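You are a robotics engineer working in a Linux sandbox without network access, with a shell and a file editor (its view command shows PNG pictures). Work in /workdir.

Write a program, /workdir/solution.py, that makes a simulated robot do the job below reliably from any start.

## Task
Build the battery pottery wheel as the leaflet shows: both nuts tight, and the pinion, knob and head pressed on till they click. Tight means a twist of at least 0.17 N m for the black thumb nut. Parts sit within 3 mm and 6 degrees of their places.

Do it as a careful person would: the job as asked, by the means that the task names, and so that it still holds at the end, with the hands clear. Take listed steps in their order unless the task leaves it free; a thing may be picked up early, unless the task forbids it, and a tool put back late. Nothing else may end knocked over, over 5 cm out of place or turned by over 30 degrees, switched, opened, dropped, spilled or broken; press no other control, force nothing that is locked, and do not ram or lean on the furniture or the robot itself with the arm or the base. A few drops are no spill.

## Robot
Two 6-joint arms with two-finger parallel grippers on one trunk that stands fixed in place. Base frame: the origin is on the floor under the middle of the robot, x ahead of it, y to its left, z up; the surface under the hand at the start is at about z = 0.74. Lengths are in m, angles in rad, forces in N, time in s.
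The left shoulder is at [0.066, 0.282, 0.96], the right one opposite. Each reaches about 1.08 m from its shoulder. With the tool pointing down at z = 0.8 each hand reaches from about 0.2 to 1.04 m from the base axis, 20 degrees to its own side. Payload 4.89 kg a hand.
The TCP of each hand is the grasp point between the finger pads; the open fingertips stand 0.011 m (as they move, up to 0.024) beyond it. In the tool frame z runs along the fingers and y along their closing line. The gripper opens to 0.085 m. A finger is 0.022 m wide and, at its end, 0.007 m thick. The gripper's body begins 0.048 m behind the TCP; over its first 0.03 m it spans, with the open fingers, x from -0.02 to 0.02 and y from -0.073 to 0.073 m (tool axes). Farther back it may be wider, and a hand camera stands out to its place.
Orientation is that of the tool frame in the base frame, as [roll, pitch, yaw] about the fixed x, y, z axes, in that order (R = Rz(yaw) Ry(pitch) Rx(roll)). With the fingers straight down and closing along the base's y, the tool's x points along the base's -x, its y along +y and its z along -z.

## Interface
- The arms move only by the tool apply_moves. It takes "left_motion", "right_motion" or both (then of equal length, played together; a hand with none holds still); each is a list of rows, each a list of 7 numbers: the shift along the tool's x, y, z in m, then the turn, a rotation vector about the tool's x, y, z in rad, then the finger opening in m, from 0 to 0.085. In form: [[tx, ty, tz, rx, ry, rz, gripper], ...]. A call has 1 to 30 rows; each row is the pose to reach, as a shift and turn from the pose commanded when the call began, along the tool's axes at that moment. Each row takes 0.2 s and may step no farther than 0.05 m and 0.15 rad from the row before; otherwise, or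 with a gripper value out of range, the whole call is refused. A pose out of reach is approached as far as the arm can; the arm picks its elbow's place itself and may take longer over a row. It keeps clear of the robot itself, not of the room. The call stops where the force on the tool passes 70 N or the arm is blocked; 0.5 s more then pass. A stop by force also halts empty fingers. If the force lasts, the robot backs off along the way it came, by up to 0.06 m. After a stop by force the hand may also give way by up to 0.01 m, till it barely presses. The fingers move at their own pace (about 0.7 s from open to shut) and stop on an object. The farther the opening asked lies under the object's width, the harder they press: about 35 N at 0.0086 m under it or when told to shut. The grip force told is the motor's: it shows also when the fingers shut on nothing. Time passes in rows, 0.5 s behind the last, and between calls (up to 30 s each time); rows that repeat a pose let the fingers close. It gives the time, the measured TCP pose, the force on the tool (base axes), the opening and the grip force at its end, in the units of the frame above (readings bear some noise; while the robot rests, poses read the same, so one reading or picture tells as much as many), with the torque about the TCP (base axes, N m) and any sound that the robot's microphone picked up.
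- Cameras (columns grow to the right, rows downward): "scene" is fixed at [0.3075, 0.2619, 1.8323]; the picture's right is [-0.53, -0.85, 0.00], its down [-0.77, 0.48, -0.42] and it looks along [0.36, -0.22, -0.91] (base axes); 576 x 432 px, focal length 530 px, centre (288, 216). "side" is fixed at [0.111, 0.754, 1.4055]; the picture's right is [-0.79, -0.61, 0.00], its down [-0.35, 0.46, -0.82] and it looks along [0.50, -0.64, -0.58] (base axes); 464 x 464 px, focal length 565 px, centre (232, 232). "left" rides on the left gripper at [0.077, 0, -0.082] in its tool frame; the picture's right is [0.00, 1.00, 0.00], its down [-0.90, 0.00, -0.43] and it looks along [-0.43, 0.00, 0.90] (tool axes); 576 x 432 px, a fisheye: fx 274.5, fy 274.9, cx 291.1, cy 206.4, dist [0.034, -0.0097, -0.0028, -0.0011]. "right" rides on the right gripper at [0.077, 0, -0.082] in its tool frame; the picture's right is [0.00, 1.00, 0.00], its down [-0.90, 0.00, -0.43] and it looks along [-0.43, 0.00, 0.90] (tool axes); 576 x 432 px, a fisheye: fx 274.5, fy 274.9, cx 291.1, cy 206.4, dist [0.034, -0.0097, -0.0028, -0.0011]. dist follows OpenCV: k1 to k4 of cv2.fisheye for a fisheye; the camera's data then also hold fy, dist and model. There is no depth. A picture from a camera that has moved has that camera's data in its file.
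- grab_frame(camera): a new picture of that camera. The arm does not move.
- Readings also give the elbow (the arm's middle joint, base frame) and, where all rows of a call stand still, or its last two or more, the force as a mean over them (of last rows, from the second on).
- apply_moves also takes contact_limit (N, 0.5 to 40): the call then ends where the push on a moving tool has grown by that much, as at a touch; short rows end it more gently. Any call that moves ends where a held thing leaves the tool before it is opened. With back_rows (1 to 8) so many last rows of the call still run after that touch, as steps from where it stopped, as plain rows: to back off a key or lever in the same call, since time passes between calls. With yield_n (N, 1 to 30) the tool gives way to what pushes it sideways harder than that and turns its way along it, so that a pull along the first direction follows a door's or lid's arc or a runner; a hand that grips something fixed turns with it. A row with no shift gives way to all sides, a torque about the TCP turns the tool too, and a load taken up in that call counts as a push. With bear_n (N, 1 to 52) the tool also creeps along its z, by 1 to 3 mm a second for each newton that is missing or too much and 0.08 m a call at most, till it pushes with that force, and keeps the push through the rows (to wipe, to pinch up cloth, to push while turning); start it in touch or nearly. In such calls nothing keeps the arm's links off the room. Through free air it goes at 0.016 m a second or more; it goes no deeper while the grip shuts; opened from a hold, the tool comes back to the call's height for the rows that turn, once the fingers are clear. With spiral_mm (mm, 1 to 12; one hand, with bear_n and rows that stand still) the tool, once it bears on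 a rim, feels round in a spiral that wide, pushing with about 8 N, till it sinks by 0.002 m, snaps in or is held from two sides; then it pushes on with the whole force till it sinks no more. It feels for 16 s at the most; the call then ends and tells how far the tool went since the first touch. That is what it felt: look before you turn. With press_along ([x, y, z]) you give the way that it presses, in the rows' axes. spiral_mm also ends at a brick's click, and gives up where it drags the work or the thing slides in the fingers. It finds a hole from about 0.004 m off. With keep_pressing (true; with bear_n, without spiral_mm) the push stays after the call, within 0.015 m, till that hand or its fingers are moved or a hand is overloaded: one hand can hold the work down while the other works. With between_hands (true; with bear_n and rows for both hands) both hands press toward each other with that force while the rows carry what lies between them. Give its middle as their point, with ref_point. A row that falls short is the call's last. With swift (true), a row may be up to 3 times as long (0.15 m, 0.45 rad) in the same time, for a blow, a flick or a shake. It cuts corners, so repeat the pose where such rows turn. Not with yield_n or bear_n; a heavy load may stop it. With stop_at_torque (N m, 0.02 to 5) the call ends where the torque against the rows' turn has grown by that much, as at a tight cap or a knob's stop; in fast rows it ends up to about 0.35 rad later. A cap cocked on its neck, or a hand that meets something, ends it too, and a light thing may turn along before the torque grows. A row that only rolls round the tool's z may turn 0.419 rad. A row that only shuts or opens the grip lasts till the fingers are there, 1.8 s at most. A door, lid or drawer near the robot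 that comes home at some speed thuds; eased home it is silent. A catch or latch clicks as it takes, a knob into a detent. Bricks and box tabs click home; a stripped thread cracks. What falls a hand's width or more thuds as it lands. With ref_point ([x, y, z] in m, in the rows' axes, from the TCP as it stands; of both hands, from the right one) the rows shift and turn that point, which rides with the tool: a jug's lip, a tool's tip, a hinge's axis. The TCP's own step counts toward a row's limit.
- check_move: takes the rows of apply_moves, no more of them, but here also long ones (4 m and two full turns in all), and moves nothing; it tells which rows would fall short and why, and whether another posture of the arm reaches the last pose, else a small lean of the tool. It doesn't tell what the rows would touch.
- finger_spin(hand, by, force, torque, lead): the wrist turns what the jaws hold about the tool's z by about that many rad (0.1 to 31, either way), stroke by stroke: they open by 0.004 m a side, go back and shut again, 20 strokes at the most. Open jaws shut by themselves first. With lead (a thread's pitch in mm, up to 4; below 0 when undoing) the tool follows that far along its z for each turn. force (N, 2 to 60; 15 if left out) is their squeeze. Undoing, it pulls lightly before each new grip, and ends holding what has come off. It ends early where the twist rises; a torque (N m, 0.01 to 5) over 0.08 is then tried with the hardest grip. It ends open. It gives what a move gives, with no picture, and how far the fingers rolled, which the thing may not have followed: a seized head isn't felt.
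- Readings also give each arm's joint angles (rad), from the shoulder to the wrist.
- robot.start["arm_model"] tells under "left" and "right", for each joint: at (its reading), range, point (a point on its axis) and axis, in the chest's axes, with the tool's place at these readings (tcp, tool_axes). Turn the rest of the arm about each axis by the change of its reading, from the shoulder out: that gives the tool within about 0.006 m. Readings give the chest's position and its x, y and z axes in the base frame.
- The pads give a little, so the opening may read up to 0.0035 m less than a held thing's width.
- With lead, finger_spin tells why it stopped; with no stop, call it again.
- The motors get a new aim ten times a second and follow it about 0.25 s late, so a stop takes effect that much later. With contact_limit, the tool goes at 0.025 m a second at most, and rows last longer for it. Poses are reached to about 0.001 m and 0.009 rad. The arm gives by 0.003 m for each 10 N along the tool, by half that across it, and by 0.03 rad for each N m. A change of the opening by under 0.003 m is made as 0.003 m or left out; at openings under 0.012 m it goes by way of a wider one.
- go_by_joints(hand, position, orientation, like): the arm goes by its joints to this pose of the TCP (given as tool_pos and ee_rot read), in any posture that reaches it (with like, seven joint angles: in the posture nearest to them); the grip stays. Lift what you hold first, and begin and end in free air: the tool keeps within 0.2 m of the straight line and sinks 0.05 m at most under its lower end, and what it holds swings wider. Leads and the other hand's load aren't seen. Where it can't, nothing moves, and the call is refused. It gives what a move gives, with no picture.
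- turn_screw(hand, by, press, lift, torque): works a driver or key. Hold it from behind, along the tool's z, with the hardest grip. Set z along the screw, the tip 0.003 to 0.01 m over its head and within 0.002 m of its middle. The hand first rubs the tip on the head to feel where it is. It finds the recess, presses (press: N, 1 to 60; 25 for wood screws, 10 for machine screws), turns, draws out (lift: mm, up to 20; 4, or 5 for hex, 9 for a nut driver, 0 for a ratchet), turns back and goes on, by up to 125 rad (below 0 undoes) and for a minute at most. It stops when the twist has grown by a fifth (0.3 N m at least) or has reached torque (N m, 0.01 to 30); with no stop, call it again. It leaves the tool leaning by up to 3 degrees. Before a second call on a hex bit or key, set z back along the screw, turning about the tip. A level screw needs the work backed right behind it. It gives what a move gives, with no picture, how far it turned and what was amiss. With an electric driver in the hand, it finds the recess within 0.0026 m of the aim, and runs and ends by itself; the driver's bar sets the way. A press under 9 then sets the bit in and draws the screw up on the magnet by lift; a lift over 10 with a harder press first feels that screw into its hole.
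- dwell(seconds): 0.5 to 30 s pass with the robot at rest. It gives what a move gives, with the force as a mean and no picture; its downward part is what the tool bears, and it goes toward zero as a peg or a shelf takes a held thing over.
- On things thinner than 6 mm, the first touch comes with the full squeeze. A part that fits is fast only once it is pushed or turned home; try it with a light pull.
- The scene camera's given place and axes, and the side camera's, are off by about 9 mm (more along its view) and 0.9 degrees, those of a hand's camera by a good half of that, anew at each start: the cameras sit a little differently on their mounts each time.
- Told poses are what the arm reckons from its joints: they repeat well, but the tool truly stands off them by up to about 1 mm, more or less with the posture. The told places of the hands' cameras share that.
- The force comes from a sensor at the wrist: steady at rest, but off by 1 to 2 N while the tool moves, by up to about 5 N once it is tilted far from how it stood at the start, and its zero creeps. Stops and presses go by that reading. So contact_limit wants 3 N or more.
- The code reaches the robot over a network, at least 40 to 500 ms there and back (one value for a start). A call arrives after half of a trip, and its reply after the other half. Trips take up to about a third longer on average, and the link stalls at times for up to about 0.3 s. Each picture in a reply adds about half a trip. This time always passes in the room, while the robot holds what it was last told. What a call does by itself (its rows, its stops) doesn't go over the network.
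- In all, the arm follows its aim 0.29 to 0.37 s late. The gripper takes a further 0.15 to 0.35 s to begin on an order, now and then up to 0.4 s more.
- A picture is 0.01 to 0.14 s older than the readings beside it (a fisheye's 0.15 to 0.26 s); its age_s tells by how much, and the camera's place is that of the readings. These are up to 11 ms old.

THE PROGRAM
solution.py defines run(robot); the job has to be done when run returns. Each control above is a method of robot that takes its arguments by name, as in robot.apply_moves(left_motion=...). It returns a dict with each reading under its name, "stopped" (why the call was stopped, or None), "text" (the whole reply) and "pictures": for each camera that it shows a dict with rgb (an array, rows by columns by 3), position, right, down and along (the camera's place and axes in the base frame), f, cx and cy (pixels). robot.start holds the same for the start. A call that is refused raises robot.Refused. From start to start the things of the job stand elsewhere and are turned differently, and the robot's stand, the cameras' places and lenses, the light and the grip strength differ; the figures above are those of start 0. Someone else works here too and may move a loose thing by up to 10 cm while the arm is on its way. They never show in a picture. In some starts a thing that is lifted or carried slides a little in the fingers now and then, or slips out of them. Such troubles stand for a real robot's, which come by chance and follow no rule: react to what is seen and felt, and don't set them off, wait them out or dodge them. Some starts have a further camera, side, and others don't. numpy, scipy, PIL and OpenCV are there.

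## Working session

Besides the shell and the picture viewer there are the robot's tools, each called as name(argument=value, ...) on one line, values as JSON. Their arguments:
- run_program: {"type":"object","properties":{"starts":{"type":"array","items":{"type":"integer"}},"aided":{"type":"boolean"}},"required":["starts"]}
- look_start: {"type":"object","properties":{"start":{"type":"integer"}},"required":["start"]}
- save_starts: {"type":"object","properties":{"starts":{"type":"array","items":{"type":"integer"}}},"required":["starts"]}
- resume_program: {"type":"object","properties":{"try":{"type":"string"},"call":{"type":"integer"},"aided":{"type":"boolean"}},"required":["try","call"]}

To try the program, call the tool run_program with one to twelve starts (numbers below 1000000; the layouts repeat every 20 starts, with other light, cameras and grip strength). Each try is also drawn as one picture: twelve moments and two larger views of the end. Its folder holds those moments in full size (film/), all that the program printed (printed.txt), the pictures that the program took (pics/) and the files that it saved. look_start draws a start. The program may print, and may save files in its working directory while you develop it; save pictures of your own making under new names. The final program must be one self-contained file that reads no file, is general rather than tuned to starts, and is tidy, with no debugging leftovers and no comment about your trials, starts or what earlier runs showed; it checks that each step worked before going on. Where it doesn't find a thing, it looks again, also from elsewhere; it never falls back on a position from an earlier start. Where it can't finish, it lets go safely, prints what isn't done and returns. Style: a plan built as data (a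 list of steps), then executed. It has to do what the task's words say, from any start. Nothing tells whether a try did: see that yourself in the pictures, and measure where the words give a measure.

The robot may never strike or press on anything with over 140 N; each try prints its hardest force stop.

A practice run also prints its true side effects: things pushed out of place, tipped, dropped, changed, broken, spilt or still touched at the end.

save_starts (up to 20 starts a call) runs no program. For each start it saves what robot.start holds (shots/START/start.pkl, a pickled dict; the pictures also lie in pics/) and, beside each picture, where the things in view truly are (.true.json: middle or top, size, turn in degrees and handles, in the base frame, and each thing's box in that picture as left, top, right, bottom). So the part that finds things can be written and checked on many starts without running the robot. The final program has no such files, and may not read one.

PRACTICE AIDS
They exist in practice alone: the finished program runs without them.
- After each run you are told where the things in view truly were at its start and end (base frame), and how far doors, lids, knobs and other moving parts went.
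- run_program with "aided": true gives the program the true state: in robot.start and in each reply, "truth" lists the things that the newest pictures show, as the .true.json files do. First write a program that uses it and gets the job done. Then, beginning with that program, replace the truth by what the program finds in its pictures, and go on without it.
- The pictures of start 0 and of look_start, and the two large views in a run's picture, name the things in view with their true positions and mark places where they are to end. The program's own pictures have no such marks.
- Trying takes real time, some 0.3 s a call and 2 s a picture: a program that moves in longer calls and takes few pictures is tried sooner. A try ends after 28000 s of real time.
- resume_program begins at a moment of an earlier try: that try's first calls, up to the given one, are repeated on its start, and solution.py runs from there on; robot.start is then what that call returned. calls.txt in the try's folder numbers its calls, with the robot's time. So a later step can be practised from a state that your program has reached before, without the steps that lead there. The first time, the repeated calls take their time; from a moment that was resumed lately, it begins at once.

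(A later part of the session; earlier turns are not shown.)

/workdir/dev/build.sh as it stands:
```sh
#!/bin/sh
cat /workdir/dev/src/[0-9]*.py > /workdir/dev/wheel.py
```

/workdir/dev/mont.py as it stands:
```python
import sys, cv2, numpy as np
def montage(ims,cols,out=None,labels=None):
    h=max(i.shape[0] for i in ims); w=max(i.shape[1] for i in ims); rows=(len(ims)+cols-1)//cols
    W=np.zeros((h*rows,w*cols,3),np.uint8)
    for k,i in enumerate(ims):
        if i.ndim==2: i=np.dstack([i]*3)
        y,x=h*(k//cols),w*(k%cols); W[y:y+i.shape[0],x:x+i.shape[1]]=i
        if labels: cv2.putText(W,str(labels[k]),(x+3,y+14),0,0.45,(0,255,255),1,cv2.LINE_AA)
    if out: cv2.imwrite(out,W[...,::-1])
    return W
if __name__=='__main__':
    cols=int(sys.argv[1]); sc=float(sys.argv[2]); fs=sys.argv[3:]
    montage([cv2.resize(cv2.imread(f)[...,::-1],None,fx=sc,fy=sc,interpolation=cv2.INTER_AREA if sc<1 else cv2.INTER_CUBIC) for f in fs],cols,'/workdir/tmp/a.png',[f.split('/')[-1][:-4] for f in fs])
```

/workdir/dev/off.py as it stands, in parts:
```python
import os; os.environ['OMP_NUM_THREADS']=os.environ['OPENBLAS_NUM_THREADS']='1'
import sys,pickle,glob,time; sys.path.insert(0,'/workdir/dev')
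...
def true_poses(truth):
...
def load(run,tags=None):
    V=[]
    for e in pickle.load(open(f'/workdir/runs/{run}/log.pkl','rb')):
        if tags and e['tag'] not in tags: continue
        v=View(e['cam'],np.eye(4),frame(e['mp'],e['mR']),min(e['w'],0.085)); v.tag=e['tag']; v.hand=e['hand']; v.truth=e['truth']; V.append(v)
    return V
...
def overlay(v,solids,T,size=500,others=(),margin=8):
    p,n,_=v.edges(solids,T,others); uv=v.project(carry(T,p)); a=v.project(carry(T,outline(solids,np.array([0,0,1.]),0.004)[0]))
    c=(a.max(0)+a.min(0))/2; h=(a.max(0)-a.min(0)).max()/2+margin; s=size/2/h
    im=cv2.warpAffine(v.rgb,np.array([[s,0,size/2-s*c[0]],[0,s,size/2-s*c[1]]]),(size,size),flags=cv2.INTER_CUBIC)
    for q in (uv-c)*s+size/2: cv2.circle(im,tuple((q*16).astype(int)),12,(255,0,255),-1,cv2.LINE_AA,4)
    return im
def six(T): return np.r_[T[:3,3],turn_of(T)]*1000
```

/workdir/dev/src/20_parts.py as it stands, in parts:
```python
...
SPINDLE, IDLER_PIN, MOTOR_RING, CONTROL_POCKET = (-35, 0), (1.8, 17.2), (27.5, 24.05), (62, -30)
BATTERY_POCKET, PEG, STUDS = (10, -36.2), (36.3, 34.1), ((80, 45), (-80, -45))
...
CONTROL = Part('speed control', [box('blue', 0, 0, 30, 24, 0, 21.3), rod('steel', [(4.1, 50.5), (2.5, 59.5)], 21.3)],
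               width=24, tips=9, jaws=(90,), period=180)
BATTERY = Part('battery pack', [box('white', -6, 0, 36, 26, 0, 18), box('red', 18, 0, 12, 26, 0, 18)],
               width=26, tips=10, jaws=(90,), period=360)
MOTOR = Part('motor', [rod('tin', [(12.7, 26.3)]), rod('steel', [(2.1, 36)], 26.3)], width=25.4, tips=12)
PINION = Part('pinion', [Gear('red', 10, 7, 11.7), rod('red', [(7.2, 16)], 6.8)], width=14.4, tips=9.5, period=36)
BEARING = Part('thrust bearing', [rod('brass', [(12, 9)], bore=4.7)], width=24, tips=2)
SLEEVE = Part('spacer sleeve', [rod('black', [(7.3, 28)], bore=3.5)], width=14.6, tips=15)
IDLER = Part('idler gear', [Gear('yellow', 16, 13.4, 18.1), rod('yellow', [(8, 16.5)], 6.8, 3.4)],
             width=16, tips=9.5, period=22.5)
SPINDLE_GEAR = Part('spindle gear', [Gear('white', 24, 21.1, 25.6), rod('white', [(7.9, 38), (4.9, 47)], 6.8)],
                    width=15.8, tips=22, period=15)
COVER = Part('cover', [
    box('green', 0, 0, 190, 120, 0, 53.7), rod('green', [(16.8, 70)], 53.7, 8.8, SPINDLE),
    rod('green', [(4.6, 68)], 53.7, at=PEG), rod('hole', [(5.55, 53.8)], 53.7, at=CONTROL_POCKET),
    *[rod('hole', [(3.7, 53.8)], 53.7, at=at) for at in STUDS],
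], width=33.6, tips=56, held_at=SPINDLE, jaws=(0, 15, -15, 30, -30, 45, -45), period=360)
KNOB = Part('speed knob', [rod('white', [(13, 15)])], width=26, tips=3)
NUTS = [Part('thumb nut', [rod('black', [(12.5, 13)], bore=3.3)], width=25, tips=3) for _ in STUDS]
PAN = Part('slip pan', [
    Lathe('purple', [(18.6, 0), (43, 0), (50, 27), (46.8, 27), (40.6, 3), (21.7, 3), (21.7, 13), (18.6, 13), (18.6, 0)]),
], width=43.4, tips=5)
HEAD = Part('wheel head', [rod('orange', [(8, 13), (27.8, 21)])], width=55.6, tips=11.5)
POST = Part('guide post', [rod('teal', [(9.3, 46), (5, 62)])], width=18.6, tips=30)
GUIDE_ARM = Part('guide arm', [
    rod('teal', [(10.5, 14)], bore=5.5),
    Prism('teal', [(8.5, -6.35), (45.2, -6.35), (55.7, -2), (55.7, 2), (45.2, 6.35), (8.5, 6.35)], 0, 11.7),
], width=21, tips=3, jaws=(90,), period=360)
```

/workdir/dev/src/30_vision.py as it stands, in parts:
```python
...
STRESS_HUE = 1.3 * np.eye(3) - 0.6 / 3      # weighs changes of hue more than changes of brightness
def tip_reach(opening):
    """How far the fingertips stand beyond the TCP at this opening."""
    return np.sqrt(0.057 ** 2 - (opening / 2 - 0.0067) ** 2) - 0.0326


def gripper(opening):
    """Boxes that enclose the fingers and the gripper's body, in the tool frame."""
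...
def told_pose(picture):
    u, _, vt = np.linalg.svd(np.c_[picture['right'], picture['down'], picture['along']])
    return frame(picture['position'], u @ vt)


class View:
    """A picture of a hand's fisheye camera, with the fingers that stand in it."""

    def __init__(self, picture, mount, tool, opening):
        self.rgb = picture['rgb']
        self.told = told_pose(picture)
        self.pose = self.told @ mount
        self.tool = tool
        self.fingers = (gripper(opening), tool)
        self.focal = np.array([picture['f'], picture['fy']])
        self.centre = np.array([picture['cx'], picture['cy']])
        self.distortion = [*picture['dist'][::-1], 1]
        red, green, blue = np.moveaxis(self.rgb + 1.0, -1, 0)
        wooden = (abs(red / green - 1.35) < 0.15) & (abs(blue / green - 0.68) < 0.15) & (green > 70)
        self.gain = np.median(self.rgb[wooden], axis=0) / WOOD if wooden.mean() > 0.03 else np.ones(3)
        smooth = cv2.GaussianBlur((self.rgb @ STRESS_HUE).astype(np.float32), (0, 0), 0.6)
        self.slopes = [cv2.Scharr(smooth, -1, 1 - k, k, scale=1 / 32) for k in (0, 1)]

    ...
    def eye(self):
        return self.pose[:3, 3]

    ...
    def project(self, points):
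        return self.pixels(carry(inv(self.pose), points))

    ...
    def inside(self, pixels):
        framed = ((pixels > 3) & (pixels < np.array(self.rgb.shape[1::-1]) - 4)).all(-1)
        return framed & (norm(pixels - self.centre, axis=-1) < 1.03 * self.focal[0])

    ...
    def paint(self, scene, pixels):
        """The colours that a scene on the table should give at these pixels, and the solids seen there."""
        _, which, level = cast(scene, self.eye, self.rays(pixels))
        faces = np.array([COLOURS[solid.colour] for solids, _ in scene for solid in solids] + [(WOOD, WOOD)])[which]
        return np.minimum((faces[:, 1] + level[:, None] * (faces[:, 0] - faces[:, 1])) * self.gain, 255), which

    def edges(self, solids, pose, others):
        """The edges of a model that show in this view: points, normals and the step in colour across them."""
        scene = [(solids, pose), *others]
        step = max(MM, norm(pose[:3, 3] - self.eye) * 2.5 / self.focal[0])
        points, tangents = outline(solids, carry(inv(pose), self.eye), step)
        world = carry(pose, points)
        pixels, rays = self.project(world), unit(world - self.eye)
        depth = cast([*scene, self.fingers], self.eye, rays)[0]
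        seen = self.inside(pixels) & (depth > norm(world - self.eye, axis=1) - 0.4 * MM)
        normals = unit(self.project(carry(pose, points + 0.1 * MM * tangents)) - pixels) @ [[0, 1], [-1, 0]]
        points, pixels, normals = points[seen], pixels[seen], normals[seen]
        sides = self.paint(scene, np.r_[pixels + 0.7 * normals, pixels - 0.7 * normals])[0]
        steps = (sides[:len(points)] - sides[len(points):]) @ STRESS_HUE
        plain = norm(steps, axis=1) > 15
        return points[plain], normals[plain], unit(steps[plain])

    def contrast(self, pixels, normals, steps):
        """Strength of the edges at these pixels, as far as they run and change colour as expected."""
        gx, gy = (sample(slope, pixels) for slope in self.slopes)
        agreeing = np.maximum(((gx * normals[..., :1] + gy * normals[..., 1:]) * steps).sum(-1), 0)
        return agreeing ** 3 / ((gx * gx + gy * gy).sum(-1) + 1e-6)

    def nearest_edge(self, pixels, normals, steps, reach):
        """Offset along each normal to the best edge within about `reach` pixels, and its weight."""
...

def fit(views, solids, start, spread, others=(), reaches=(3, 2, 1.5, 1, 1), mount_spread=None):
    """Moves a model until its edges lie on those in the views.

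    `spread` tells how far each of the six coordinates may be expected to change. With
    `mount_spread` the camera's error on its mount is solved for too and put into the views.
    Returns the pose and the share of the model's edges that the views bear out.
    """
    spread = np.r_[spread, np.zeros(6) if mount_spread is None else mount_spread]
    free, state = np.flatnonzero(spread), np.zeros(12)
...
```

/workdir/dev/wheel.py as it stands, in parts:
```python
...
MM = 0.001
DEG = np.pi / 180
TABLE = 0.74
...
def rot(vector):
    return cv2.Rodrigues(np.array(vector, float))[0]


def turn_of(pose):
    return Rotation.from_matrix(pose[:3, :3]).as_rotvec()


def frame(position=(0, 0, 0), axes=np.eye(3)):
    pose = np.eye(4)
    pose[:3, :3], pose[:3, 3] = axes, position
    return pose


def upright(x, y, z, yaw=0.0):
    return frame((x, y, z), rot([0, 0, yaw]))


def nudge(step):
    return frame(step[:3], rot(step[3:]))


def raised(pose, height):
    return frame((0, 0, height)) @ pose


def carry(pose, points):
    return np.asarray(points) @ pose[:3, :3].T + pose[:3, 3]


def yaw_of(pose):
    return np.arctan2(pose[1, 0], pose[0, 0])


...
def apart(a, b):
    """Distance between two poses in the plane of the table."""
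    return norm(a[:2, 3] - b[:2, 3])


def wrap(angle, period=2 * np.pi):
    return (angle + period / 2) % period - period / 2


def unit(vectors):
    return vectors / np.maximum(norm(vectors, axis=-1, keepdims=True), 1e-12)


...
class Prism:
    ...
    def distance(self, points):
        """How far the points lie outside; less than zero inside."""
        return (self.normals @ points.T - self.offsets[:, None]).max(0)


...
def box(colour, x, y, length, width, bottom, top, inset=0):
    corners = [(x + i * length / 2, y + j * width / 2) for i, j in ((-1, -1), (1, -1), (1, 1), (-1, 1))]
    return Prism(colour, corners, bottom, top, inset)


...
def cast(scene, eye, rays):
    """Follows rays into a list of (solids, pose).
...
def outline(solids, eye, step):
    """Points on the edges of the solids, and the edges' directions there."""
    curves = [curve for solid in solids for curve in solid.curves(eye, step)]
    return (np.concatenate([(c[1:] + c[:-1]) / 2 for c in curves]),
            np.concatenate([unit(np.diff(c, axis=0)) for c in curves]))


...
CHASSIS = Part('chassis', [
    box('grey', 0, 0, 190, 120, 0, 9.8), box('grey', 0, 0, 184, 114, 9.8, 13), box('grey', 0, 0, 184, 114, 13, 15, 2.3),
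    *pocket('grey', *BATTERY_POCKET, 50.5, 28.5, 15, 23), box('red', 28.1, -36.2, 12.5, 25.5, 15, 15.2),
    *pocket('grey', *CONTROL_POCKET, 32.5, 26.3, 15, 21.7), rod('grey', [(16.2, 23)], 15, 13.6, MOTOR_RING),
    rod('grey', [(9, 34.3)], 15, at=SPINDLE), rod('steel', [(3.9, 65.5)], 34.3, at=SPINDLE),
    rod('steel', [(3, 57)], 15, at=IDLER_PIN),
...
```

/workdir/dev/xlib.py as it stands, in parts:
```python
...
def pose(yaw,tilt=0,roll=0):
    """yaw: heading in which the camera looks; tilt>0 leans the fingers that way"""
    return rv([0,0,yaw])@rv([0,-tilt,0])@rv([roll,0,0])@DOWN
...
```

```bash
cd /workdir; cat > tmp/c.py <<'E'
import sys,json; sys.path.insert(0,'/workdir/dev')
from off import *
from arm import Arm
def posture(side,pose):
    wrist=pose[:3,3]-0.242*pose[:3,2]-[0.06,0.42*side,0.96]
    bearing=np.arctan2(wrist[1],wrist[0])+side*np.arcsin(0.134/norm(wrist[:2]))
    across=np.array([-np.sin(bearing),np.cos(bearing),0])
    link=unit(np.cross(pose[:3,2],across))
    span=wrist-0.1*link; span=span-across*(span@across)
    return norm(span),bearing,np.arctan2(link@pose[:3,1],-link@pose[:3,0])
s=pickle.load(open('shots/0/start.pkl','rb'))
for e in pickle.load(open('runs/006_start1/log.pkl','rb'))[6:]:
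    side=1 if e['hand']=='left' else -1
    sp,b,w=posture(side,frame(e['mp'],e['mR'])); q=e['q']
    print(e['hand'],round(sp,4),round(np.sqrt(.425**2+.392**2+2*.425*.392*np.cos(q[2])),4),round(b,3),q[0],round(w,3),q[5])
def down(x,y,z): return frame((x,y,z),np.diag([-1.,1,-1]))
seats={'ctl':(62,-30,47),'mot':(27.5,24,50),'n1':(80,45,105),'n2':(-80,-45,105),'knob':(62,-30,105),'cover':(-35,0,165),'head':(-35,0,135),'arm':(36,34,165)}
for k in range(20):
    d={}
    for f in glob.glob(f'shots/{k}/pics/*.true.json'):
        j=json.load(open(f)); j=j if isinstance(j,list) else j.get('things',j)
        for t in j: d[(t['name'],*t['centre'])]=t
    tr=true_poses(d.values()); C=tr[CHASSIS]
    r={n:[posture(sd,down(*carry(C,np.array(p)*MM)))[0] for sd in (1,-1)] for n,p in seats.items()}
    pk={p.name:[posture(sd,down(*carry(T,np.array([*p.held_at,0])*MM+[0,0,p.height+0.04])))[0] for sd in (1,-1)] for p,T in tr.items() if p is not CHASSIS}
    print(k,C[:2,3],'seats worst L %.3f R %.3f best-hand %.3f'%(max(a[0] for a in r.values()),max(a[1] for a in r.values()),max(min(a) for a in r.values())),'picks worst',max((round(min(a),3),n) for n,a in pk.items()),len(pk))
E
python3 tmp/c.py
```

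```text
left 0.507 0.5069 0.266 -0.265 0.267 -0.267
right 0.5846 0.5847 0.337 0.337 0.337 0.335
right 0.7868 0.7866 0.496 0.496 1.097 1.098
right 0.6474 0.6472 0.517 0.517 -0.174 -0.173
right 0.7687 0.7688 0.522 0.522 -1.486 -1.485
left 0.651 0.6507 -0.257 0.257 1.427 -1.428
left 0.4909 0.4911 -0.15 0.15 0.213 -0.213
left 0.6342 0.6343 -0.217 0.216 -1.15 1.15
0 [0.57 0.11] seats worst L 0.582 R 0.698 best-hand 0.582 picks worst (np.float64(0.646), 'guide post') 14
1 [0.74 0.15] seats worst L 0.705 R 0.822 best-hand 0.705 picks worst (np.float64(0.846), 'cover') 14
2 [ 0.69 -0.05] seats worst L 0.771 R 0.664 best-hand 0.664 picks worst (np.float64(0.745), 'motor') 14
3 [0.72 0.04] seats worst L 0.743 R 0.745 best-hand 0.725 picks worst (np.float64(0.768), 'thrust bearing') 14
4 [0.79 0.14] seats worst L 0.755 R 0.877 best-hand 0.755 picks worst (np.float64(0.81), 'guide arm') 14
5 [ 0.8  -0.04] seats worst L 0.833 R 0.822 best-hand 0.815 picks worst (np.float64(0.774), 'slip pan') 14
6 [0.77 0.06] seats worst L 0.751 R 0.801 best-hand 0.747 picks worst (np.float64(0.719), 'spacer sleeve') 14
7 [0.8  0.17] seats worst L 0.730 R 0.938 best-hand 0.730 picks worst (np.float64(0.761), 'slip pan') 14
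8 [0.61 0.04] seats worst L 0.657 R 0.681 best-hand 0.614 picks worst (np.float64(0.645), 'speed knob') 14
9 [0.76 0.04] seats worst L 0.773 R 0.777 best-hand 0.757 picks worst (np.float64(0.779), 'thrust bearing') 14
10 [0.54 0.17] seats worst L 0.527 R 0.727 best-hand 0.527 picks worst (np.float64(0.648), 'guide post') 14
11 [0.69 0.1 ] seats worst L 0.685 R 0.752 best-hand 0.685 picks worst (np.float64(0.75), 'spindle gear') 14
12 [0.75 0.12] seats worst L 0.725 R 0.807 best-hand 0.725 picks worst (np.float64(0.788), 'spacer sleeve') 14
13 [0.74 0.02] seats worst L 0.773 R 0.744 best-hand 0.736 picks worst (np.float64(0.796), 'idler gear') 14
14 [0.58 0.04] seats worst L 0.631 R 0.631 best-hand 0.608 picks worst (np.float64(0.651), 'idler gear') 14
15 [0.8  0.05] seats worst L 0.807 R 0.800 best-hand 0.786 picks worst (np.float64(0.793), 'slip pan') 14
16 [0.77 0.14] seats worst L 0.730 R 0.871 best-hand 0.730 picks worst (np.float64(0.706), 'cover') 14
17 [0.78 0.07] seats worst L 0.741 R 0.860 best-hand 0.741 picks worst (np.float64(0.775), 'guide post') 14
18 [0.74 0.05] seats worst L 0.753 R 0.760 best-hand 0.735 picks worst (np.float64(0.813), 'pinion') 14
19 [0.75 0.12] seats worst L 0.721 R 0.810 best-hand 0.721 picks worst (np.float64(0.774), 'pinion') 14
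```

```bash
cd /workdir; cat >> dev/src/20_parts.py <<'E'
@dataclass(eq=False)
class Step:
    part: Part
    onto: Part              # the part that receives it
    at: tuple               # its place on the chassis
    height: float           # of its foot once it is home
    entry: float            # height at which its foot first meets something
    finish: str = 'set'     # 'set', 'click' or 'tighten'
    yaw: float = 0
    meshes: Part = None

    @property
    def seat(self):
        return upright(self.at[0] * MM, self.at[1] * MM, self.height * MM, self.yaw * DEG)


TOWARD_HEAD = np.degrees(np.arctan2(SPINDLE[1] - PEG[1], SPINDLE[0] - PEG[0]))

PLAN = [
    Step(CONTROL, CHASSIS, CONTROL_POCKET, 15, 22),
    Step(BATTERY, CHASSIS, BATTERY_POCKET, 15, 23),
    Step(MOTOR, CHASSIS, MOTOR_RING, 15, 23),
    Step(PINION, MOTOR, MOTOR_RING, 43, 51, 'click'),
    Step(BEARING, CHASSIS, SPINDLE, 34.3, 66),
    Step(SLEEVE, CHASSIS, IDLER_PIN, 15, 59),
    Step(IDLER, CHASSIS, IDLER_PIN, 43, 59, meshes=PINION),
    Step(SPINDLE_GEAR, CHASSIS, SPINDLE, 43.3, 66, meshes=IDLER),
    Step(COVER, CHASSIS, (0, 0), 10, 91),
    Step(KNOB, CONTROL, CONTROL_POCKET, 65.5, 75, 'click'),
    Step(NUTS[0], CHASSIS, STUDS[0], 64, 72, 'tighten'),
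    Step(NUTS[1], CHASSIS, STUDS[1], 64, 72, 'tighten'),
    Step(PAN, COVER, SPINDLE, 64, 91),
    Step(HEAD, SPINDLE_GEAR, SPINDLE, 81.5, 91, 'click'),
    Step(POST, COVER, PEG, 64, 79),
    Step(GUIDE_ARM, POST, PEG, 110, 126, yaw=TOWARD_HEAD),
]


E
cat > dev/src/50_hand.py <<'E'
# ---------------------------------------------------------------- the hands

WIDE_OPEN = 0.085
LONGEST_SPAN = 0.812        # from the shoulder to the first wrist joint
WRIST_RANGE = 2.95
CAMERA_AND_WRIST = [box('black', 72, 0, 76, 70, -135, -70), box('black', 0, 0, 130, 130, -310, -160)]


class Trouble(Exception):
    """Something that keeps a step from being done."""


def tool_axes(heading, lean=0.0):
    """Fingers down, the camera looking toward `heading` and the fingertips leaning that way."""
    return rot([0, 0, heading]) @ rot([0, -lean, 0]) @ np.diag([-1.0, 1.0, -1.0])


def heading_of(tool):
    return np.arctan2(-tool[0, 1], tool[1, 1])


class Hand:
    """One arm with its gripper and camera. `pose` is the commanded pose of the TCP."""

    def __init__(self, robot, name):
        self.robot, self.name = robot, name
        self.side = 1 if name == 'left' else -1
        self.shoulder = np.array([0.06, 0.42 * self.side, 0.96])
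        self.rest = frame((0.38, 0.56 * self.side, 1.0), tool_axes(0))
        self.mount = np.eye(4)      # from the camera's told pose to its true one
        self.height_error = 0.0     # of the told poses, against the table
        self.brackets = []          # the camera's told pose in the tool frame, from each picture
        self.sounds = []
        self.read(robot.start)
        self.pose = self.measured
        self.opening = min(self.width, WIDE_OPEN)

    def read(self, reply):
        self.reply = reply
        self.width = reply[f'{self.name}_gripper_width']
        self.force = np.array(reply[f'{self.name}_force'])

    @property
    def measured(self):
        axes = Rotation.from_euler('xyz', self.reply[f'{self.name}_ee_rot']).as_matrix()
        return raised(frame(self.reply[f'{self.name}_tool_pos'], axes), -self.height_error)

    def look(self):
        picture = self.robot.grab_frame(camera=self.name)['pictures'][self.name]
        told = raised(told_pose(picture), -self.height_error)
        self.brackets.append(inv(self.measured) @ told)
        bracket = np.mean(self.brackets, axis=0)
        u, _, vt = np.linalg.svd(bracket[:3, :3])
        self.pose = told @ inv(frame(bracket[:3, 3], u @ vt))
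        return View(picture, told, self.mount, self.pose, min(self.width, WIDE_OPEN))

    def posture(self, pose):
        """The arm's span from shoulder to wrist, its bearing and the turn of its last joint at a pose."""
        wrist = pose[:3, 3] - 0.242 * pose[:3, 2] - self.shoulder
        bearing = np.arctan2(wrist[1], wrist[0]) + self.side * np.arcsin(min(1, 0.134 / norm(wrist[:2])))
        across = np.array([-np.sin(bearing), np.cos(bearing), 0])
        link = unit(np.cross(pose[:3, 2], across))
        span = norm(wrist - 0.1 * link - across * (wrist @ across))
        return span, bearing, np.arctan2(-link @ pose[:3, 1], -link @ pose[:3, 0]) * -1

    def reaches(self, pose, spare=0.0):
        span, _, twist = self.posture(pose)
        return span < LONGEST_SPAN - spare and abs(twist) < WRIST_RANGE and pose[1, 3] * self.side > -0.3

    def swing(self, start, end):
        """The turn about the vertical from one pose to another that stays within the wrist's range."""
        (_, bearing0, twist0), (_, bearing1, twist1) = self.posture(start), self.posture(end)
        return bearing1 - twist1 - bearing0 + twist0

    def between(self, start, end, step=0.047):
        """Poses in rows' distance along the straight way from one pose to another."""
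        shift, swing = end[:3, 3] - start[:3, 3], self.swing(start, end)
        rest = turn_of(inv(upright(0, 0, 0, swing) @ start) @ end)
        count = int(max(norm(shift) / step, (abs(swing) + norm(rest)) / 0.14)) + 1
        return [frame(start[:3, 3] + t * shift, rot([0, 0, t * swing]) @ start[:3, :3] @ rot(t * rest))
                for t in np.arange(1, count + 1) / count]

    def play(self, poses, **options):
        """Goes through the poses; returns why the motion was stopped, or None."""
        for first in range(0, len(poses), 22):
            start, part = self.pose, poses[first:first + 22]
            rows = [[*map(float, (*step[:3, 3], *turn_of(step), self.opening))] for step in inv(start) @ np.array(part)]
            self.read(self.robot.apply_moves(**{f'{self.name}_motion': rows}, **options))
            self.pose, measured = part[-1], self.measured
            error = inv(self.pose) @ measured
            if self.reply['stopped'] or 'bear_n' in options or 'yield_n' in options:
                self.pose = measured
                if self.reply['stopped']:
                    return self.reply['stopped']
            elif norm(error[:3, 3]) > 6 * MM or norm(turn_of(error)) > 0.05:
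                self.pose = measured
                return 'the arm fell short'
        return None

    def move(self, *poses, step=0.047, **options):
        """Goes straight from pose to pose, with a halt at each corner."""
        rows, start = [], self.pose
        for pose in poses:
            rows += rows[-1:] + self.between(start, pose, step)
            start = pose
        return self.play(rows, **options)

    def set_opening(self, opening):
        self.opening = float(np.clip(opening, 0, WIDE_OPEN))
        self.play([self.pose])


E
python3 - <<'E'
s=open('/workdir/dev/src/30_vision.py').read()
s=s.replace('''    def __init__(self, picture, mount, tool, opening):
        self.rgb = picture['rgb']
        self.told = told_pose(picture)
        self.pose = self.told @ mount
        self.tool = tool
''','''    def __init__(self, picture, told, mount, tool, opening):
        self.rgb = picture['rgb']
        self.told, self.pose, self.tool = told, told @ mount, tool
''')
open('/workdir/dev/src/30_vision.py','w').write(s)
s=open('/workdir/dev/off.py').read()
s=s.replace("View(e['cam'],np.eye(4),","View(e['cam'],told_pose(e['cam']),np.eye(4),")
open('/workdir/dev/off.py','w').write(s)
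s=open('/workdir/dev/src/50_hand.py').read()
s=s.replace("np.arctan2(-link @ pose[:3, 1], -link @ pose[:3, 0]) * -1","np.arctan2(link @ pose[:3, 1], -link @ pose[:3, 0])")
open('/workdir/dev/src/50_hand.py','w').write(s)
E
dev/build.sh; cat > tmp/c.py <<'E'
import sys,json; sys.path.insert(0,'/workdir/dev')
from off import *
class R: start=pickle.load(open('shots/0/start.pkl','rb'))
for n in ('left','right'):
    h=Hand(R,n)
    for hd in (0,1,-2): 
        p=frame((.6,0,.9),tool_axes(hd,0.1)); print(n,hd,np.array(h.posture(p)),h.swing(h.pose,p),heading_of(p),len(h.between(h.pose,p)))
print(R.start['text'])
E
python3 tmp/c.py
```

```text
left 0 [ 0.58 -0.48 -0.48] -0.0024572668491177688 -0.0 8
left 1 [ 0.6 -0.5 -1.5] 0.9992368701666224 1.0 8
left -2 [ 0.59 -0.43  1.57] -2.0004146895874038 -2.0 16
right 0 [0.58 0.48 0.48] 0.0036426061079192773 -0.0 6
right 1 [ 0.57  0.44 -0.55] 0.9993519153836116 1.0 8
right -2 [0.62 0.49 2.49] -2.0008262666576924 -2.0 16
clock: 0.0
left_tool_pos: [0.7005, 0.3127, 1.039]
left_ee_rot: [-3.142, 0.0, 3.142]
left_force: [0.0, 0.0, 0.0]
left_wrist_torque: [0.0, 0.0, 0.0]
left_gripper_width: 0.0851
left_finger_force: 0.1
left_joint angles: [-0.042, 0.363, 0.0, 1.403, 1.766, 1.571, -0.042]
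left_elbow: [0.2112, 0.419, 1.3568]
right_tool_pos: [0.5597, -0.201, 1.0233]
right_ee_rot: [3.141, 0.0, 3.14]
right_force: [0.0, 0.0, 0.0]
right_wrist_torque: [0.0, 0.0, 0.0]
right_gripper_width: 0.0851
right_finger_force: 0.0
right_joint angles: [0.164, 0.129, 0.0, 1.744, 1.871, 1.571, 0.166]
right_elbow: [0.1131, -0.404, 1.3808]
chest position: [0.0, 0.0, 0.9603]
chest axes: [[1.0, -0.0002, 0.0], [0.0002, 1.0, 0.0], [0.0, 0.0, 1.0]]
```

```bash
cd /workdir; python3 - <<'E'
s=open('/workdir/dev/src/30_vision.py').read()
a=s.index('    def edges(self'); b=s.index('    def contrast(')
s=s[:a]+'''    def edges(self, model, others):
        """The edges of a model that show in this view: points, normals and the step in colour across them."""
        scene, points, tangents = [*model, *others], [], []
        for solids, pose in model:
            step = max(MM, norm(pose[:3, 3] - self.eye) * 2.5 / self.focal[0])
            local_points, local_tangents = outline(solids, carry(inv(pose), self.eye), step)
            points.append(carry(pose, local_points))
            tangents.append(local_tangents @ pose[:3, :3].T)
        points, tangents = np.concatenate(points), np.concatenate(tangents)
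        pixels = self.project(points)
        depth = cast([*scene, self.fingers], self.eye, unit(points - self.eye))[0]
        seen = self.inside(pixels) & (depth > norm(points - self.eye, axis=1) - 0.4 * MM)
        normals = unit(self.project(points + 0.1 * MM * tangents) - pixels) @ [[0, 1], [-1, 0]]
        points, pixels, normals = points[seen], pixels[seen], normals[seen]
        sides = self.paint(scene, np.r_[pixels + 0.7 * normals, pixels - 0.7 * normals])[0]
        steps = (sides[:len(points)] - sides[len(points):]) @ STRESS_HUE
        plain = norm(steps, axis=1) > 15
        return points[plain], normals[plain], unit(steps[plain])

'''+s[b:]
a=s.index('def fit(')
s=s[:a]+'''def fit(views, model, spread, others=(), reaches=(3, 2, 1.5, 1, 1), mount_spread=None):
    """Moves a model, a list of (solids, pose), as one body until its edges lie on those in the views.

    `spread` tells how far the six coordinates of its first member may be expected to change. With
    `mount_spread` the camera's error on its mount is solved for too, and is put into the views.
    Returns the first member's pose and the share of the model's edges that the views bear out.
    """
    spread = np.r_[spread, np.zeros(6) if mount_spread is None else mount_spread]
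    start, free, state = model[0][1], np.flatnonzero(spread), np.zeros(12)

    def pixels(view, points, state):
        camera = view.pose if mount_spread is None else view.told @ nudge(state[6:])
        return view.pixels(carry(inv(camera) @ start @ nudge(state[:6]), points))

    if mount_spread is not None:
        mount = inv(views[0].told) @ views[0].pose
        state[6:] = *mount[:3, 3], *turn_of(mount)
    for reach in reaches:
        now = start @ nudge(state[:6])
        normal = np.diag(spread[free] ** -2.0)
        pull, weights = -normal @ state[free], []
        for view in views:
            points, normals, steps = view.edges([(solids, now @ inv(start) @ pose) for solids, pose in model], others)
            points = carry(inv(now), points)
            at = pixels(view, points, state)
            offset, weight = view.nearest_edge(at, normals, steps, reach)
            rates = np.array([((pixels(view, points, state + 1e-6 * np.eye(12)[i]) - at) * normals).sum(1) * 1e6
                              for i in free])
            normal, pull = normal + (rates * weight) @ rates.T, pull + rates @ (weight * offset)
            weights.append(weight)
        state[free] += np.linalg.solve(normal, pull)
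        for view in views if mount_spread is not None else ():
            view.pose = view.told @ nudge(state[6:])
    weights = np.concatenate(weights)
    return start @ nudge(state[:6]), weights.sum() / (len(weights) + 5)


def sliding(part, distance, angle=0.15):
    """The spread of a part that stands on a level face."""
    return [distance, distance, 0, 0, 0, angle * (part.period > 0)]


'''
open('/workdir/dev/src/30_vision.py','w').write(s)
s=open('/workdir/dev/off.py').read()
s=s.replace("v.edges(solids,T,others); uv=v.project(carry(T,p))","v.edges([(solids,T)],others); uv=v.project(p)")
open('/workdir/dev/off.py','w').write(s)
E
cat > dev/src/60_planning.py <<'E'
# ---------------------------------------------------------------- choosing grips and ways

FINGER_ROOM = 12 * MM       # by which the jaws stand wider than a part that they go round
HOVER = 20 * MM             # of the fingertips over a part that is looked at
GAP = 8 * MM                # between a held part and what it is about to meet


def clearance(boxes, pose, points):
    """Least distance from the points to boxes that stand at a pose."""
    local = carry(inv(pose), points)
    local = local[(abs(local[:, :2]) < 0.2).all(1)]
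    return min((solid.distance(local).min() for solid in boxes), default=1) if len(local) else 1


def grips(part, pose, lean):
    """The tool poses that hold a standing part; the second half is the first turned by half a turn."""
    jaws = np.arange(0, 180, 15) if part.jaws is None else np.array(part.jaws)
    tips = carry(pose, np.array([*part.held_at, part.tips + 11 * np.sin(lean)]) * MM)
    all_axes = [tool_axes(yaw_of(pose) + turn * DEG, lean) for turn in np.r_[jaws - 90, jaws + 90]]
    return [frame(tips - axes[:, 2] * tip_reach(part.width * MM), axes) for axes in all_axes]


def grip_costs(hand, part, poses, rise, points):
    """How awkward each grip is; infinite where the hand would hit something or cannot rise from it."""
    boxes, costs = gripper(part.width * MM + FINGER_ROOM) + CAMERA_AND_WRIST, []
    for pose in poses:
        reached = hand.reaches(pose, 2 * MM) and hand.reaches(raised(pose, rise), 2 * MM)
        room = clearance(boxes, pose, points) if reached else 0
        span, _, twist = hand.posture(pose)
        costs.append(np.inf if room < 1.5 * MM else
                     0.02 / min(room, 0.02) + 0.25 * abs(twist) + 2 * (abs(twist) > 2.6) + span + 60 * max(0, span - 0.78))
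    return np.array(costs)


def best_grips(hand, part, source, target, rise, points, leans):
    """The cheapest (cost, tool pose at the source, tool pose at the target) by which a hand can move a part."""
    best = (np.inf, None, None)
    for lean in leans:
        picks, places = grips(part, source, lean), grips(part, target, lean)
        costs = (grip_costs(hand, part, picks, part.height - part.tips * MM + HOVER, points)[:, None]
                 + grip_costs(hand, part, places, rise, points) + 20 * lean)
        if part.jaws is not None:
            same = np.eye(len(picks), dtype=bool)
            costs[~(same | np.roll(same, len(part.jaws), 0) & (part.period == 180))] = np.inf
        i, j = np.unravel_index(costs.argmin(), costs.shape)
        best = min(best, (costs[i, j], picks[i], places[j]), key=lambda way: way[0])
    return best


E
cat > dev/src/70_builder.py <<'E'
# ---------------------------------------------------------------- doing the job

class Builder:
    def __init__(self, robot):
        self.robot = robot
        self.hands = [Hand(robot, name) for name in ('left', 'right')]
        self.loose = {}         # pose of each thing that stands on the table, the chassis too
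        self.mounted = {}       # pose on the chassis of each part that has been put in

    # What stands where.

    def pose_of(self, part):
        return self.loose[CHASSIS] @ self.mounted[part] if part in self.mounted else self.loose[part]

    def scene(self, without=(), near=None):
        things = [(part, self.pose_of(part)) for part in [*self.loose, *self.mounted] if part not in without]
        return [(part.solids, pose) for part, pose in things if near is None or apart(pose, near) < part.radius + 0.09]

    def obstacles(self, without=()):
        return np.concatenate([carry(self.pose_of(part), part.cloud)
                               for part in [*self.loose, *self.mounted] if part not in without])

    # Moving about.

    def travel(self, hand, target, load=None):
        """Goes to a pose by the lowest way that is clear. `load` is a held (part, pose in the tool frame)."""
        for other in self.hands:
            if other is not hand and target is not hand.rest and apart(other.pose, other.rest) > 0.02:
                self.travel(other, other.rest)
        points = self.obstacles()
        bodies = [(gripper(hand.opening) + CAMERA_AND_WRIST, np.eye(4))]
        if load:
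            low, high = load[0].cloud.min(0) / MM, load[0].cloud.max(0) / MM
            bodies.append(([box('black', *(low + high)[:2] / 2, *(high - low)[:2], low[2], high[2])], load[1]))
        best = (-np.inf, None)
        for height in max(hand.pose[2, 3], target[2, 3]) + np.arange(0, 0.2, 0.02):
            corners = [self.within_reach(hand, raised(pose, height - pose[2, 3])) for pose in (hand.pose, target)]
            way = corners[:1] + hand.between(*corners, step=0.015)
            room = min(clearance(boxes, pose @ offset, points) for pose in way for boxes, offset in bodies)
            best = max(best, (room, corners), key=lambda choice: choice[0])
            if room > 18 * MM:
                break
        stops = [pose for pose, end in zip(best[1], (hand.pose, target)) if norm(pose - end) > 1e-6]
        stopped = hand.move(*stops, target)
        if stopped:
            raise Trouble(f'the {hand.name} hand was stopped on its way: {stopped}')

    @staticmethod
    def within_reach(hand, pose):
        inward = frame((*unit(hand.shoulder[:2] - pose[:2, 3]) * 4 * MM, 0))
        while hand.posture(pose)[0] > LONGEST_SPAN:
            pose = inward @ pose
        return pose

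    # Looking.

    def calibrate(self, hand, views):
        """Finds how the hand's camera sits on its mount, from views of the chassis on all sides."""
        middle = raised(self.loose[CHASSIS], 15 * MM)[:3, 3]
        outward = np.arctan2(*(middle - hand.shoulder)[1::-1])
        for turn, lean in ((-75, -10), (0, 20), (75, 0)):
            axes = tool_axes(outward + turn * DEG, lean * DEG)
            pose = self.within_reach(hand, frame(middle - axes @ [-0.018, 0, 0.117], axes))
            self.travel(hand, pose)
            views.append(hand.look())
        pose, support = fit(views, [(CHASSIS.solids, self.loose[CHASSIS])], [0.01, 0.01, MM, 0, 0, 0.1],
                            reaches=(10, 8, 6, 4, 3, 2, 1.5, 1, 1), mount_spread=[0.005, 0.005, 0.01, 0.012, 0.012, 0.012])
        hand.mount, hand.height_error = inv(views[0].told) @ views[0].pose, pose[2, 3] - TABLE
        hand.pose = raised(hand.pose, -hand.height_error)
        self.loose[CHASSIS] = raised(pose, -hand.height_error)
        for view in views:
            view.pose = raised(view.pose, -hand.height_error)
        note('calibrated', hand.name, support, hand.mount, hand.height_error)

    def survey(self):
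        for hand in self.hands:
            views = []
            for x, y in ((0.57, 0.4), (0.78, 0.4), (0.78, 0.12), (0.57, 0.12)):
                self.travel(hand, frame((x, y * hand.side, 1.04), tool_axes(0)))
                views.append(hand.look())
            self.calibrate(hand, views)

    def sight_chassis(self, view, load=None):
        group = [CHASSIS, *self.mounted]
        others = [(load[0].solids, view.tool @ load[1])] if load else []
        pose, support = fit([view], [(part.solids, self.pose_of(part)) for part in group], sliding(CHASSIS, 0.003, 0.03), others)
        note('chassis', support, inv(self.loose[CHASSIS]) @ pose)
        self.loose[CHASSIS] = pose

    def sight_part(self, view, part, pose, spread):
        found, support = fit([view], [(part.solids, pose)], spread, self.scene([part], pose))
        note('part ' + part.name, support, inv(pose) @ found, show=(view, part, found))
        return found, support

    # Handling.

    def pick(self, hand, part, grip):
        grip = inv(self.loose[part]) @ grip
        rise = part.height - part.tips * MM + HOVER
        hand.opening = part.width * MM + FINGER_ROOM
        self.travel(hand, raised(self.loose[part] @ grip, rise))
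        self.loose[part], support = self.sight_part(hand.look(), part, self.loose[part], sliding(part, 0.005))
        grip = self.loose[part] @ grip
        hand.move(raised(grip, rise - HOVER / 2))
        stopped = hand.move(grip, contact_limit=6)
        hand.set_opening(0)
        view = hand.look()
        pose, support = self.sight_part(view, part, self.loose.pop(part), sliding(part, 0.002, 0.1))
        note('held', stopped, hand.width, inv(hand.pose) @ pose)
        free = self.sight_part(view, part, pose, [0.003, 0.003, 0.003, 0.1, 0.1, 0.1 * (part.period > 0)])
        return inv(hand.pose) @ pose

    def seat_for(self, step, held_pose):
        """Where the step's part has to go, turned as little as may be from the way it is held."""
        part, seat = step.part, self.loose[CHASSIS] @ step.seat
        if step.onto is not CHASSIS:
            home = next(earlier.seat for earlier in PLAN if earlier.part is step.onto)
            seat[:2, 3] = (self.pose_of(step.onto) @ inv(home) @ step.seat)[:2, 3]
        yaw = yaw_of(seat)
        if step.meshes:
            other = self.pose_of(step.meshes)
            toward = np.arctan2(*(other - seat)[1::-1, 3])
            yaw = toward + part.period * (DEG / 2 - (yaw_of(other) - toward - np.pi) / step.meshes.period)
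        if part.period and (part.jaws or step.meshes):
            yaw = yaw_of(held_pose) + wrap(yaw - yaw_of(held_pose), part.period * DEG)
        else:
            yaw = yaw_of(held_pose)
        return upright(*seat[:3, 3], yaw)

    def put_in(self, step):
        part = step.part
        rise = (step.entry - step.height) * MM + GAP
        points = self.obstacles([part])
        leans = (0,) if step.finish == 'tighten' else (0, 8 * DEG, 16 * DEG)
        ways = [(*best_grips(hand, part, self.loose[part], self.loose[CHASSIS] @ step.seat, rise, points, leans), hand)
                for hand in self.hands]
        cost, grip, place, hand = min(ways, key=lambda way: way[0])
        note('way', part.name, hand.name, cost)
        held = self.pick(hand, part, grip)
        hand.move(raised(hand.pose, 0.02))
        hover = raised(self.seat_for(step, place @ held), rise) @ inv(held)
        if part.radius > 0.04:
            self.travel(hand, self.within_reach(hand, raised(hover, 0.02) @ frame((-part.radius, 0, 0))), (part, held))
            self.sight_chassis(hand.look(), (part, held))
        self.travel(hand, hover, (part, held))
        view = hand.look()
        self.sight_part(view, part, hand.pose @ held, [0.003, 0.003, 0.003, 0.1, 0.1, 0.1 * (part.period > 0)])
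        if part is not COVER:
            self.sight_chassis(view, (part, held))
        seat = self.seat_for(step, hand.pose @ held)
        hand.move(raised(seat, rise - GAP / 2) @ inv(held))
        stopped = hand.move(raised(seat, -2 * MM) @ inv(held), contact_limit=8)
        note('down', stopped, inv(seat) @ hand.pose @ held, hand.force)
        if step.finish == 'click' or (step.finish == 'set' and (hand.pose @ held)[2, 3] > seat[2, 3] + 2 * MM):
            for force in (12, 24, 36):
                hand.play([hand.pose] * 5, bear_n=force)
                note('pressed', force, inv(seat) @ hand.pose @ held, hand.force)
                if step.finish != 'click':
                    break
        if step.finish == 'tighten':
            for _ in range(2):
                hand.read(self.robot.finger_spin(hand=hand.name, by=25, force=20, torque=0.25, lead=1.0))
                hand.pose = hand.measured
                note('spun', inv(seat) @ hand.pose @ held, hand.force)
        hand.set_opening(part.width * MM + FINGER_ROOM)
        hand.move(raised(hand.pose, part.height - part.tips * MM + HOVER))
        view = hand.look()
        self.mounted[part] = inv(self.loose[CHASSIS]) @ seat
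        self.sight_chassis(view)
        self.sight_part(view, part, self.pose_of(part), [0.002, 0.002, 0.005, 0, 0, 0.1 * (part.period > 0)])
        pose, support = self.sight_part(view, part, self.pose_of(part), sliding(part, 0.002))
        self.mounted[part] = inv(self.loose[CHASSIS]) @ pose


def run(robot):
    builder = Builder(robot)
    builder.survey()
    for step in PLAN:
        builder.put_in(step)
    for hand in builder.hands:
        builder.travel(hand, hand.rest)
E
cat > dev/harness.py <<'E'
"""Development wrapper: logs notes, calls and views."""
import os; os.environ['OMP_NUM_THREADS']=os.environ['OPENBLAS_NUM_THREADS']='1'
import sys,pickle,time,traceback; sys.path.insert(0,'/workdir/dev')
import off, wheel, numpy as np, cv2
from off import six
STATE={'clock':0,'n':0,'pics':0,'truth':{}}
def fmt(a):
    if isinstance(a,np.ndarray): return str((six(a) if a.shape==(4,4) else a).round(1)).replace('  ',' ').replace('  ',' ')
    if isinstance(a,float): return f'{a:.4g}' if abs(a)<0.1 else f'{a:.2f}'
    return str(a)[:70]
def note(*a,show=None):
    with open('notes.txt','a') as f: f.write(f"[{STATE['n']} {STATE['clock']:.0f}s p{STATE['pics']}] "+' '.join(fmt(x) for x in a)+'\n')
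    if show:
        os.makedirs('ov',exist_ok=True); v,p,T=show
        cv2.imwrite(f"ov/{STATE['pics']:03d}_{p.name.replace(' ','')}.jpg",off.overlay(v,p.solids,T,300,margin=14)[...,::-1])
wheel.note=note
class Spy:
    def __init__(s,r): s.r=r; s.start=r.start; s.Refused=r.Refused; s.see(r.start)
    def see(s,o):
        for t in o.get('truth') or []: STATE['truth'][t['name'] if 'nut' not in t['name'] else (round(t['centre'][0],2),round(t['centre'][1],2))]=t
    def __getattr__(s,n):
        def call(**k):
            o=getattr(s.r,n)(**k); STATE['n']+=1; STATE['clock']=o.get('clock',STATE['clock']); s.see(o)
            if n=='grab_frame': STATE['pics']+=1
            else:
                h='left' if 'left_motion' in k or k.get('hand')=='left' else 'right'
                extra=[l for l in o['text'].split('\n') if not l.startswith(('left','right','chest','clock'))]
                ks=[x for x in o if not x.startswith(('left','right','chest')) and x not in('clock','text','stopped','pictures','truth')]
                with open('calls.log','a') as f: f.write(f"[{STATE['n']} {STATE['clock']:.1f}] {n} {h} { {a:(b if 'motion' not in a else len(b)) for a,b in k.items()} } p={o[h+'_tool_pos']} F={o[h+'_force']} M={o[h+'_wrist_torque']} w={o[h+'_gripper_width']} g={o[h+'_finger_force']} {extra} {ks}\n")
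            return o
        return call
VIEWS=[]
_look=wheel.Hand.look
def look(self):
    v=_look(self); VIEWS.append(dict(n=STATE['pics'],call=STATE['n'],hand=self.name,pose=v.pose,told=v.told,tool=v.tool,w=self.width,focal=v.focal,centre=v.centre,dist=v.distortion)); return v
wheel.Hand.look=look
def run(robot,body=None):
    t0=time.time(); c0=time.process_time()
    try: (body or wheel.run)(Spy(robot))
    except Exception: traceback.print_exc(file=sys.stdout,limit=-4)
    pickle.dump(VIEWS,open('views.pkl','wb'))
    print('sim',STATE['clock'],'real',round(time.time()-t0),'cpu',round(time.process_time()-c0),'pics',STATE['pics'])
E
dev/build.sh
cat > solution.py <<'E'
import sys; sys.path.insert(0,'/workdir/dev')
import harness, wheel, off
from wheel import *
def body(robot):
    b=Builder(robot); b.loose=off.true_poses(harness.STATE['truth'].values())
    b.survey()
    b.loose={**off.true_poses(harness.STATE['truth'].values()),CHASSIS:b.loose[CHASSIS]}
    print(len(b.loose))
    v=View(robot.start['pictures']['left'],np.eye(4),np.eye(4),np.eye(4),0.085)
    c=robot.start['pictures']['scene']; r=c['rgb'].astype(float)
    m=((r[...,0]>220)&(r[...,1]<150)&(r[...,1]>70)&(r[...,2]<100)).astype(np.uint8)
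    n,l,st,ce=cv2.connectedComponentsWithStats(m); u=ce[1+st[1:,4].argmax()]
    d=c['along']+c['right']*(u[0]-c['cx'])/c['f']+c['down']*(u[1]-c['cy'])/c['f']; p=c['position']+d*(0.761-c['position'][2])/d[2]
    b.loose[HEAD]=upright(p[0],p[1],TABLE); h=b.hands[1]
    b.travel(h,frame((p[0],p[1],0.9),tool_axes(0)))
    b.loose[HEAD]=fit([h.look()],[(HEAD.solids,b.loose[HEAD])],sliding(HEAD,0.03),reaches=(30,20,10,5,3,2))[0]
    for step in PLAN: b.put_in(step)
    for hand in b.hands: b.travel(hand,hand.rest)
def run(robot): harness.run(robot,body)
E
```

```text
(no output)
```

run_program(starts=[0], aided=true)

```text
start 0: the program ran to its end; ended at 717 s after 262 calls; force stops 0; side effects: none; picture: runs/007_start0/film.png
truly, at the start (base frame, m): wheel chassis middle [0.569, 0.11, 0.776], turned 97.0 degrees; battery pack middle [0.738, 0.106, 0.749], turned 12.0 degrees; blue speed control middle [0.623, 0.287, 0.77], turned -102.0 degrees; motor middle [0.7, 0.2, 0.758], turned -8.0 degrees; black spacer sleeve middle [0.476, 0.27, 0.754], turned -172.0 degrees; brass thrust bearing middle [0.606, -0.035, 0.744], turned -60.0 degrees; yellow idler gear middle [0.532, -0.098, 0.748], turned -154.0 degrees; spindle gear middle [0.624, -0.174, 0.763], turned 170.0 degrees; green wheel cover middle [0.7, 0.445, 0.775], turned -10.0 degrees; purple slip pan middle [0.786, -0.339, 0.753], turned 98.0 degrees; teal guide post middle [0.704, 0.044, 0.771], turned -4.0 degrees; teal guide arm middle [0.542, -0.349, 0.747], turned 35.0 degrees; red pinion middle [0.648, -0.088, 0.748], turned -59.0 degrees; black thumb nut middle [0.456, -0.251, 0.746], turned 171.0 degrees; black thumb nut middle [0.582, -0.251, 0.746], turned -81.0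 degrees; white speed knob middle [0.556, 0.301, 0.748], turned 132.0 degrees
truly, at the end (base frame, m): wheel chassis middle [0.57, 0.109, 0.776], turned 96.0 degrees; battery pack middle [0.767, 0.053, 0.749], turned 5.0 degrees; blue speed control middle [0.593, 0.174, 0.786], turned 96.0 degrees; motor middle [0.543, 0.134, 0.774], turned -22.0 degrees; black spacer sleeve middle [0.552, 0.109, 0.77], turned 111.0 degrees; brass thrust bearing middle [0.573, 0.074, 0.779], turned -69.0 degrees; yellow idler gear middle [0.552, 0.109, 0.792], turned 175.0 degrees; spindle gear middle [0.573, 0.074, 0.807], turned -161.0 degrees; green wheel cover middle [0.57, 0.11, 0.786], turned 97.0 degrees; purple slip pan middle [0.574, 0.075, 0.818], turned 141.0 degrees; teal guide post middle [0.65, 0.098, 0.75], turned 23.0 degrees; teal guide arm middle [0.542, -0.349, 0.747], turned 35.0 degrees; red pinion middle [0.543, 0.134, 0.792], turned -83.0 degrees; black thumb nut middle [0.516, 0.184, 0.812], turned 53.0 degrees; black thumb nut middle [0.623, 0.035, 0.812], turned 143.0 degrees; white speed knob middle [0.593, 0.174, 0.816], turned 142.0 degrees
16
Traceback (most recent call last):
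  File "/workdir/dev/harness.py", line 39, in run
    try: (body or wheel.run)(Spy(robot))
         ~~~~~~~~~~~~~~~~~~~^^^^^^^^^^^^
  File "solution.py", line 17, in body
    for step in PLAN: b.put_in(step)
                      ~~~~~~~~^^^^^^
  File "/workdir/dev/wheel.py", line 792, in put_in
    self.travel(hand, hover, (part, held))
    ~~~~~~~~~~~^^^^^^^^^^^^^^^^^^^^^^^^^^^
  File "/workdir/dev/wheel.py", line 693, in travel
    raise Trouble(f'the {hand.name} hand was stopped on its way: {stopped}')
wheel.Trouble: the left hand was stopped on its way: stopped in row 8 (left hand): the held thing left the tool; the commanded pose is now the measured one
sim 717.1 real 1297 cpu 14 pics 75
```

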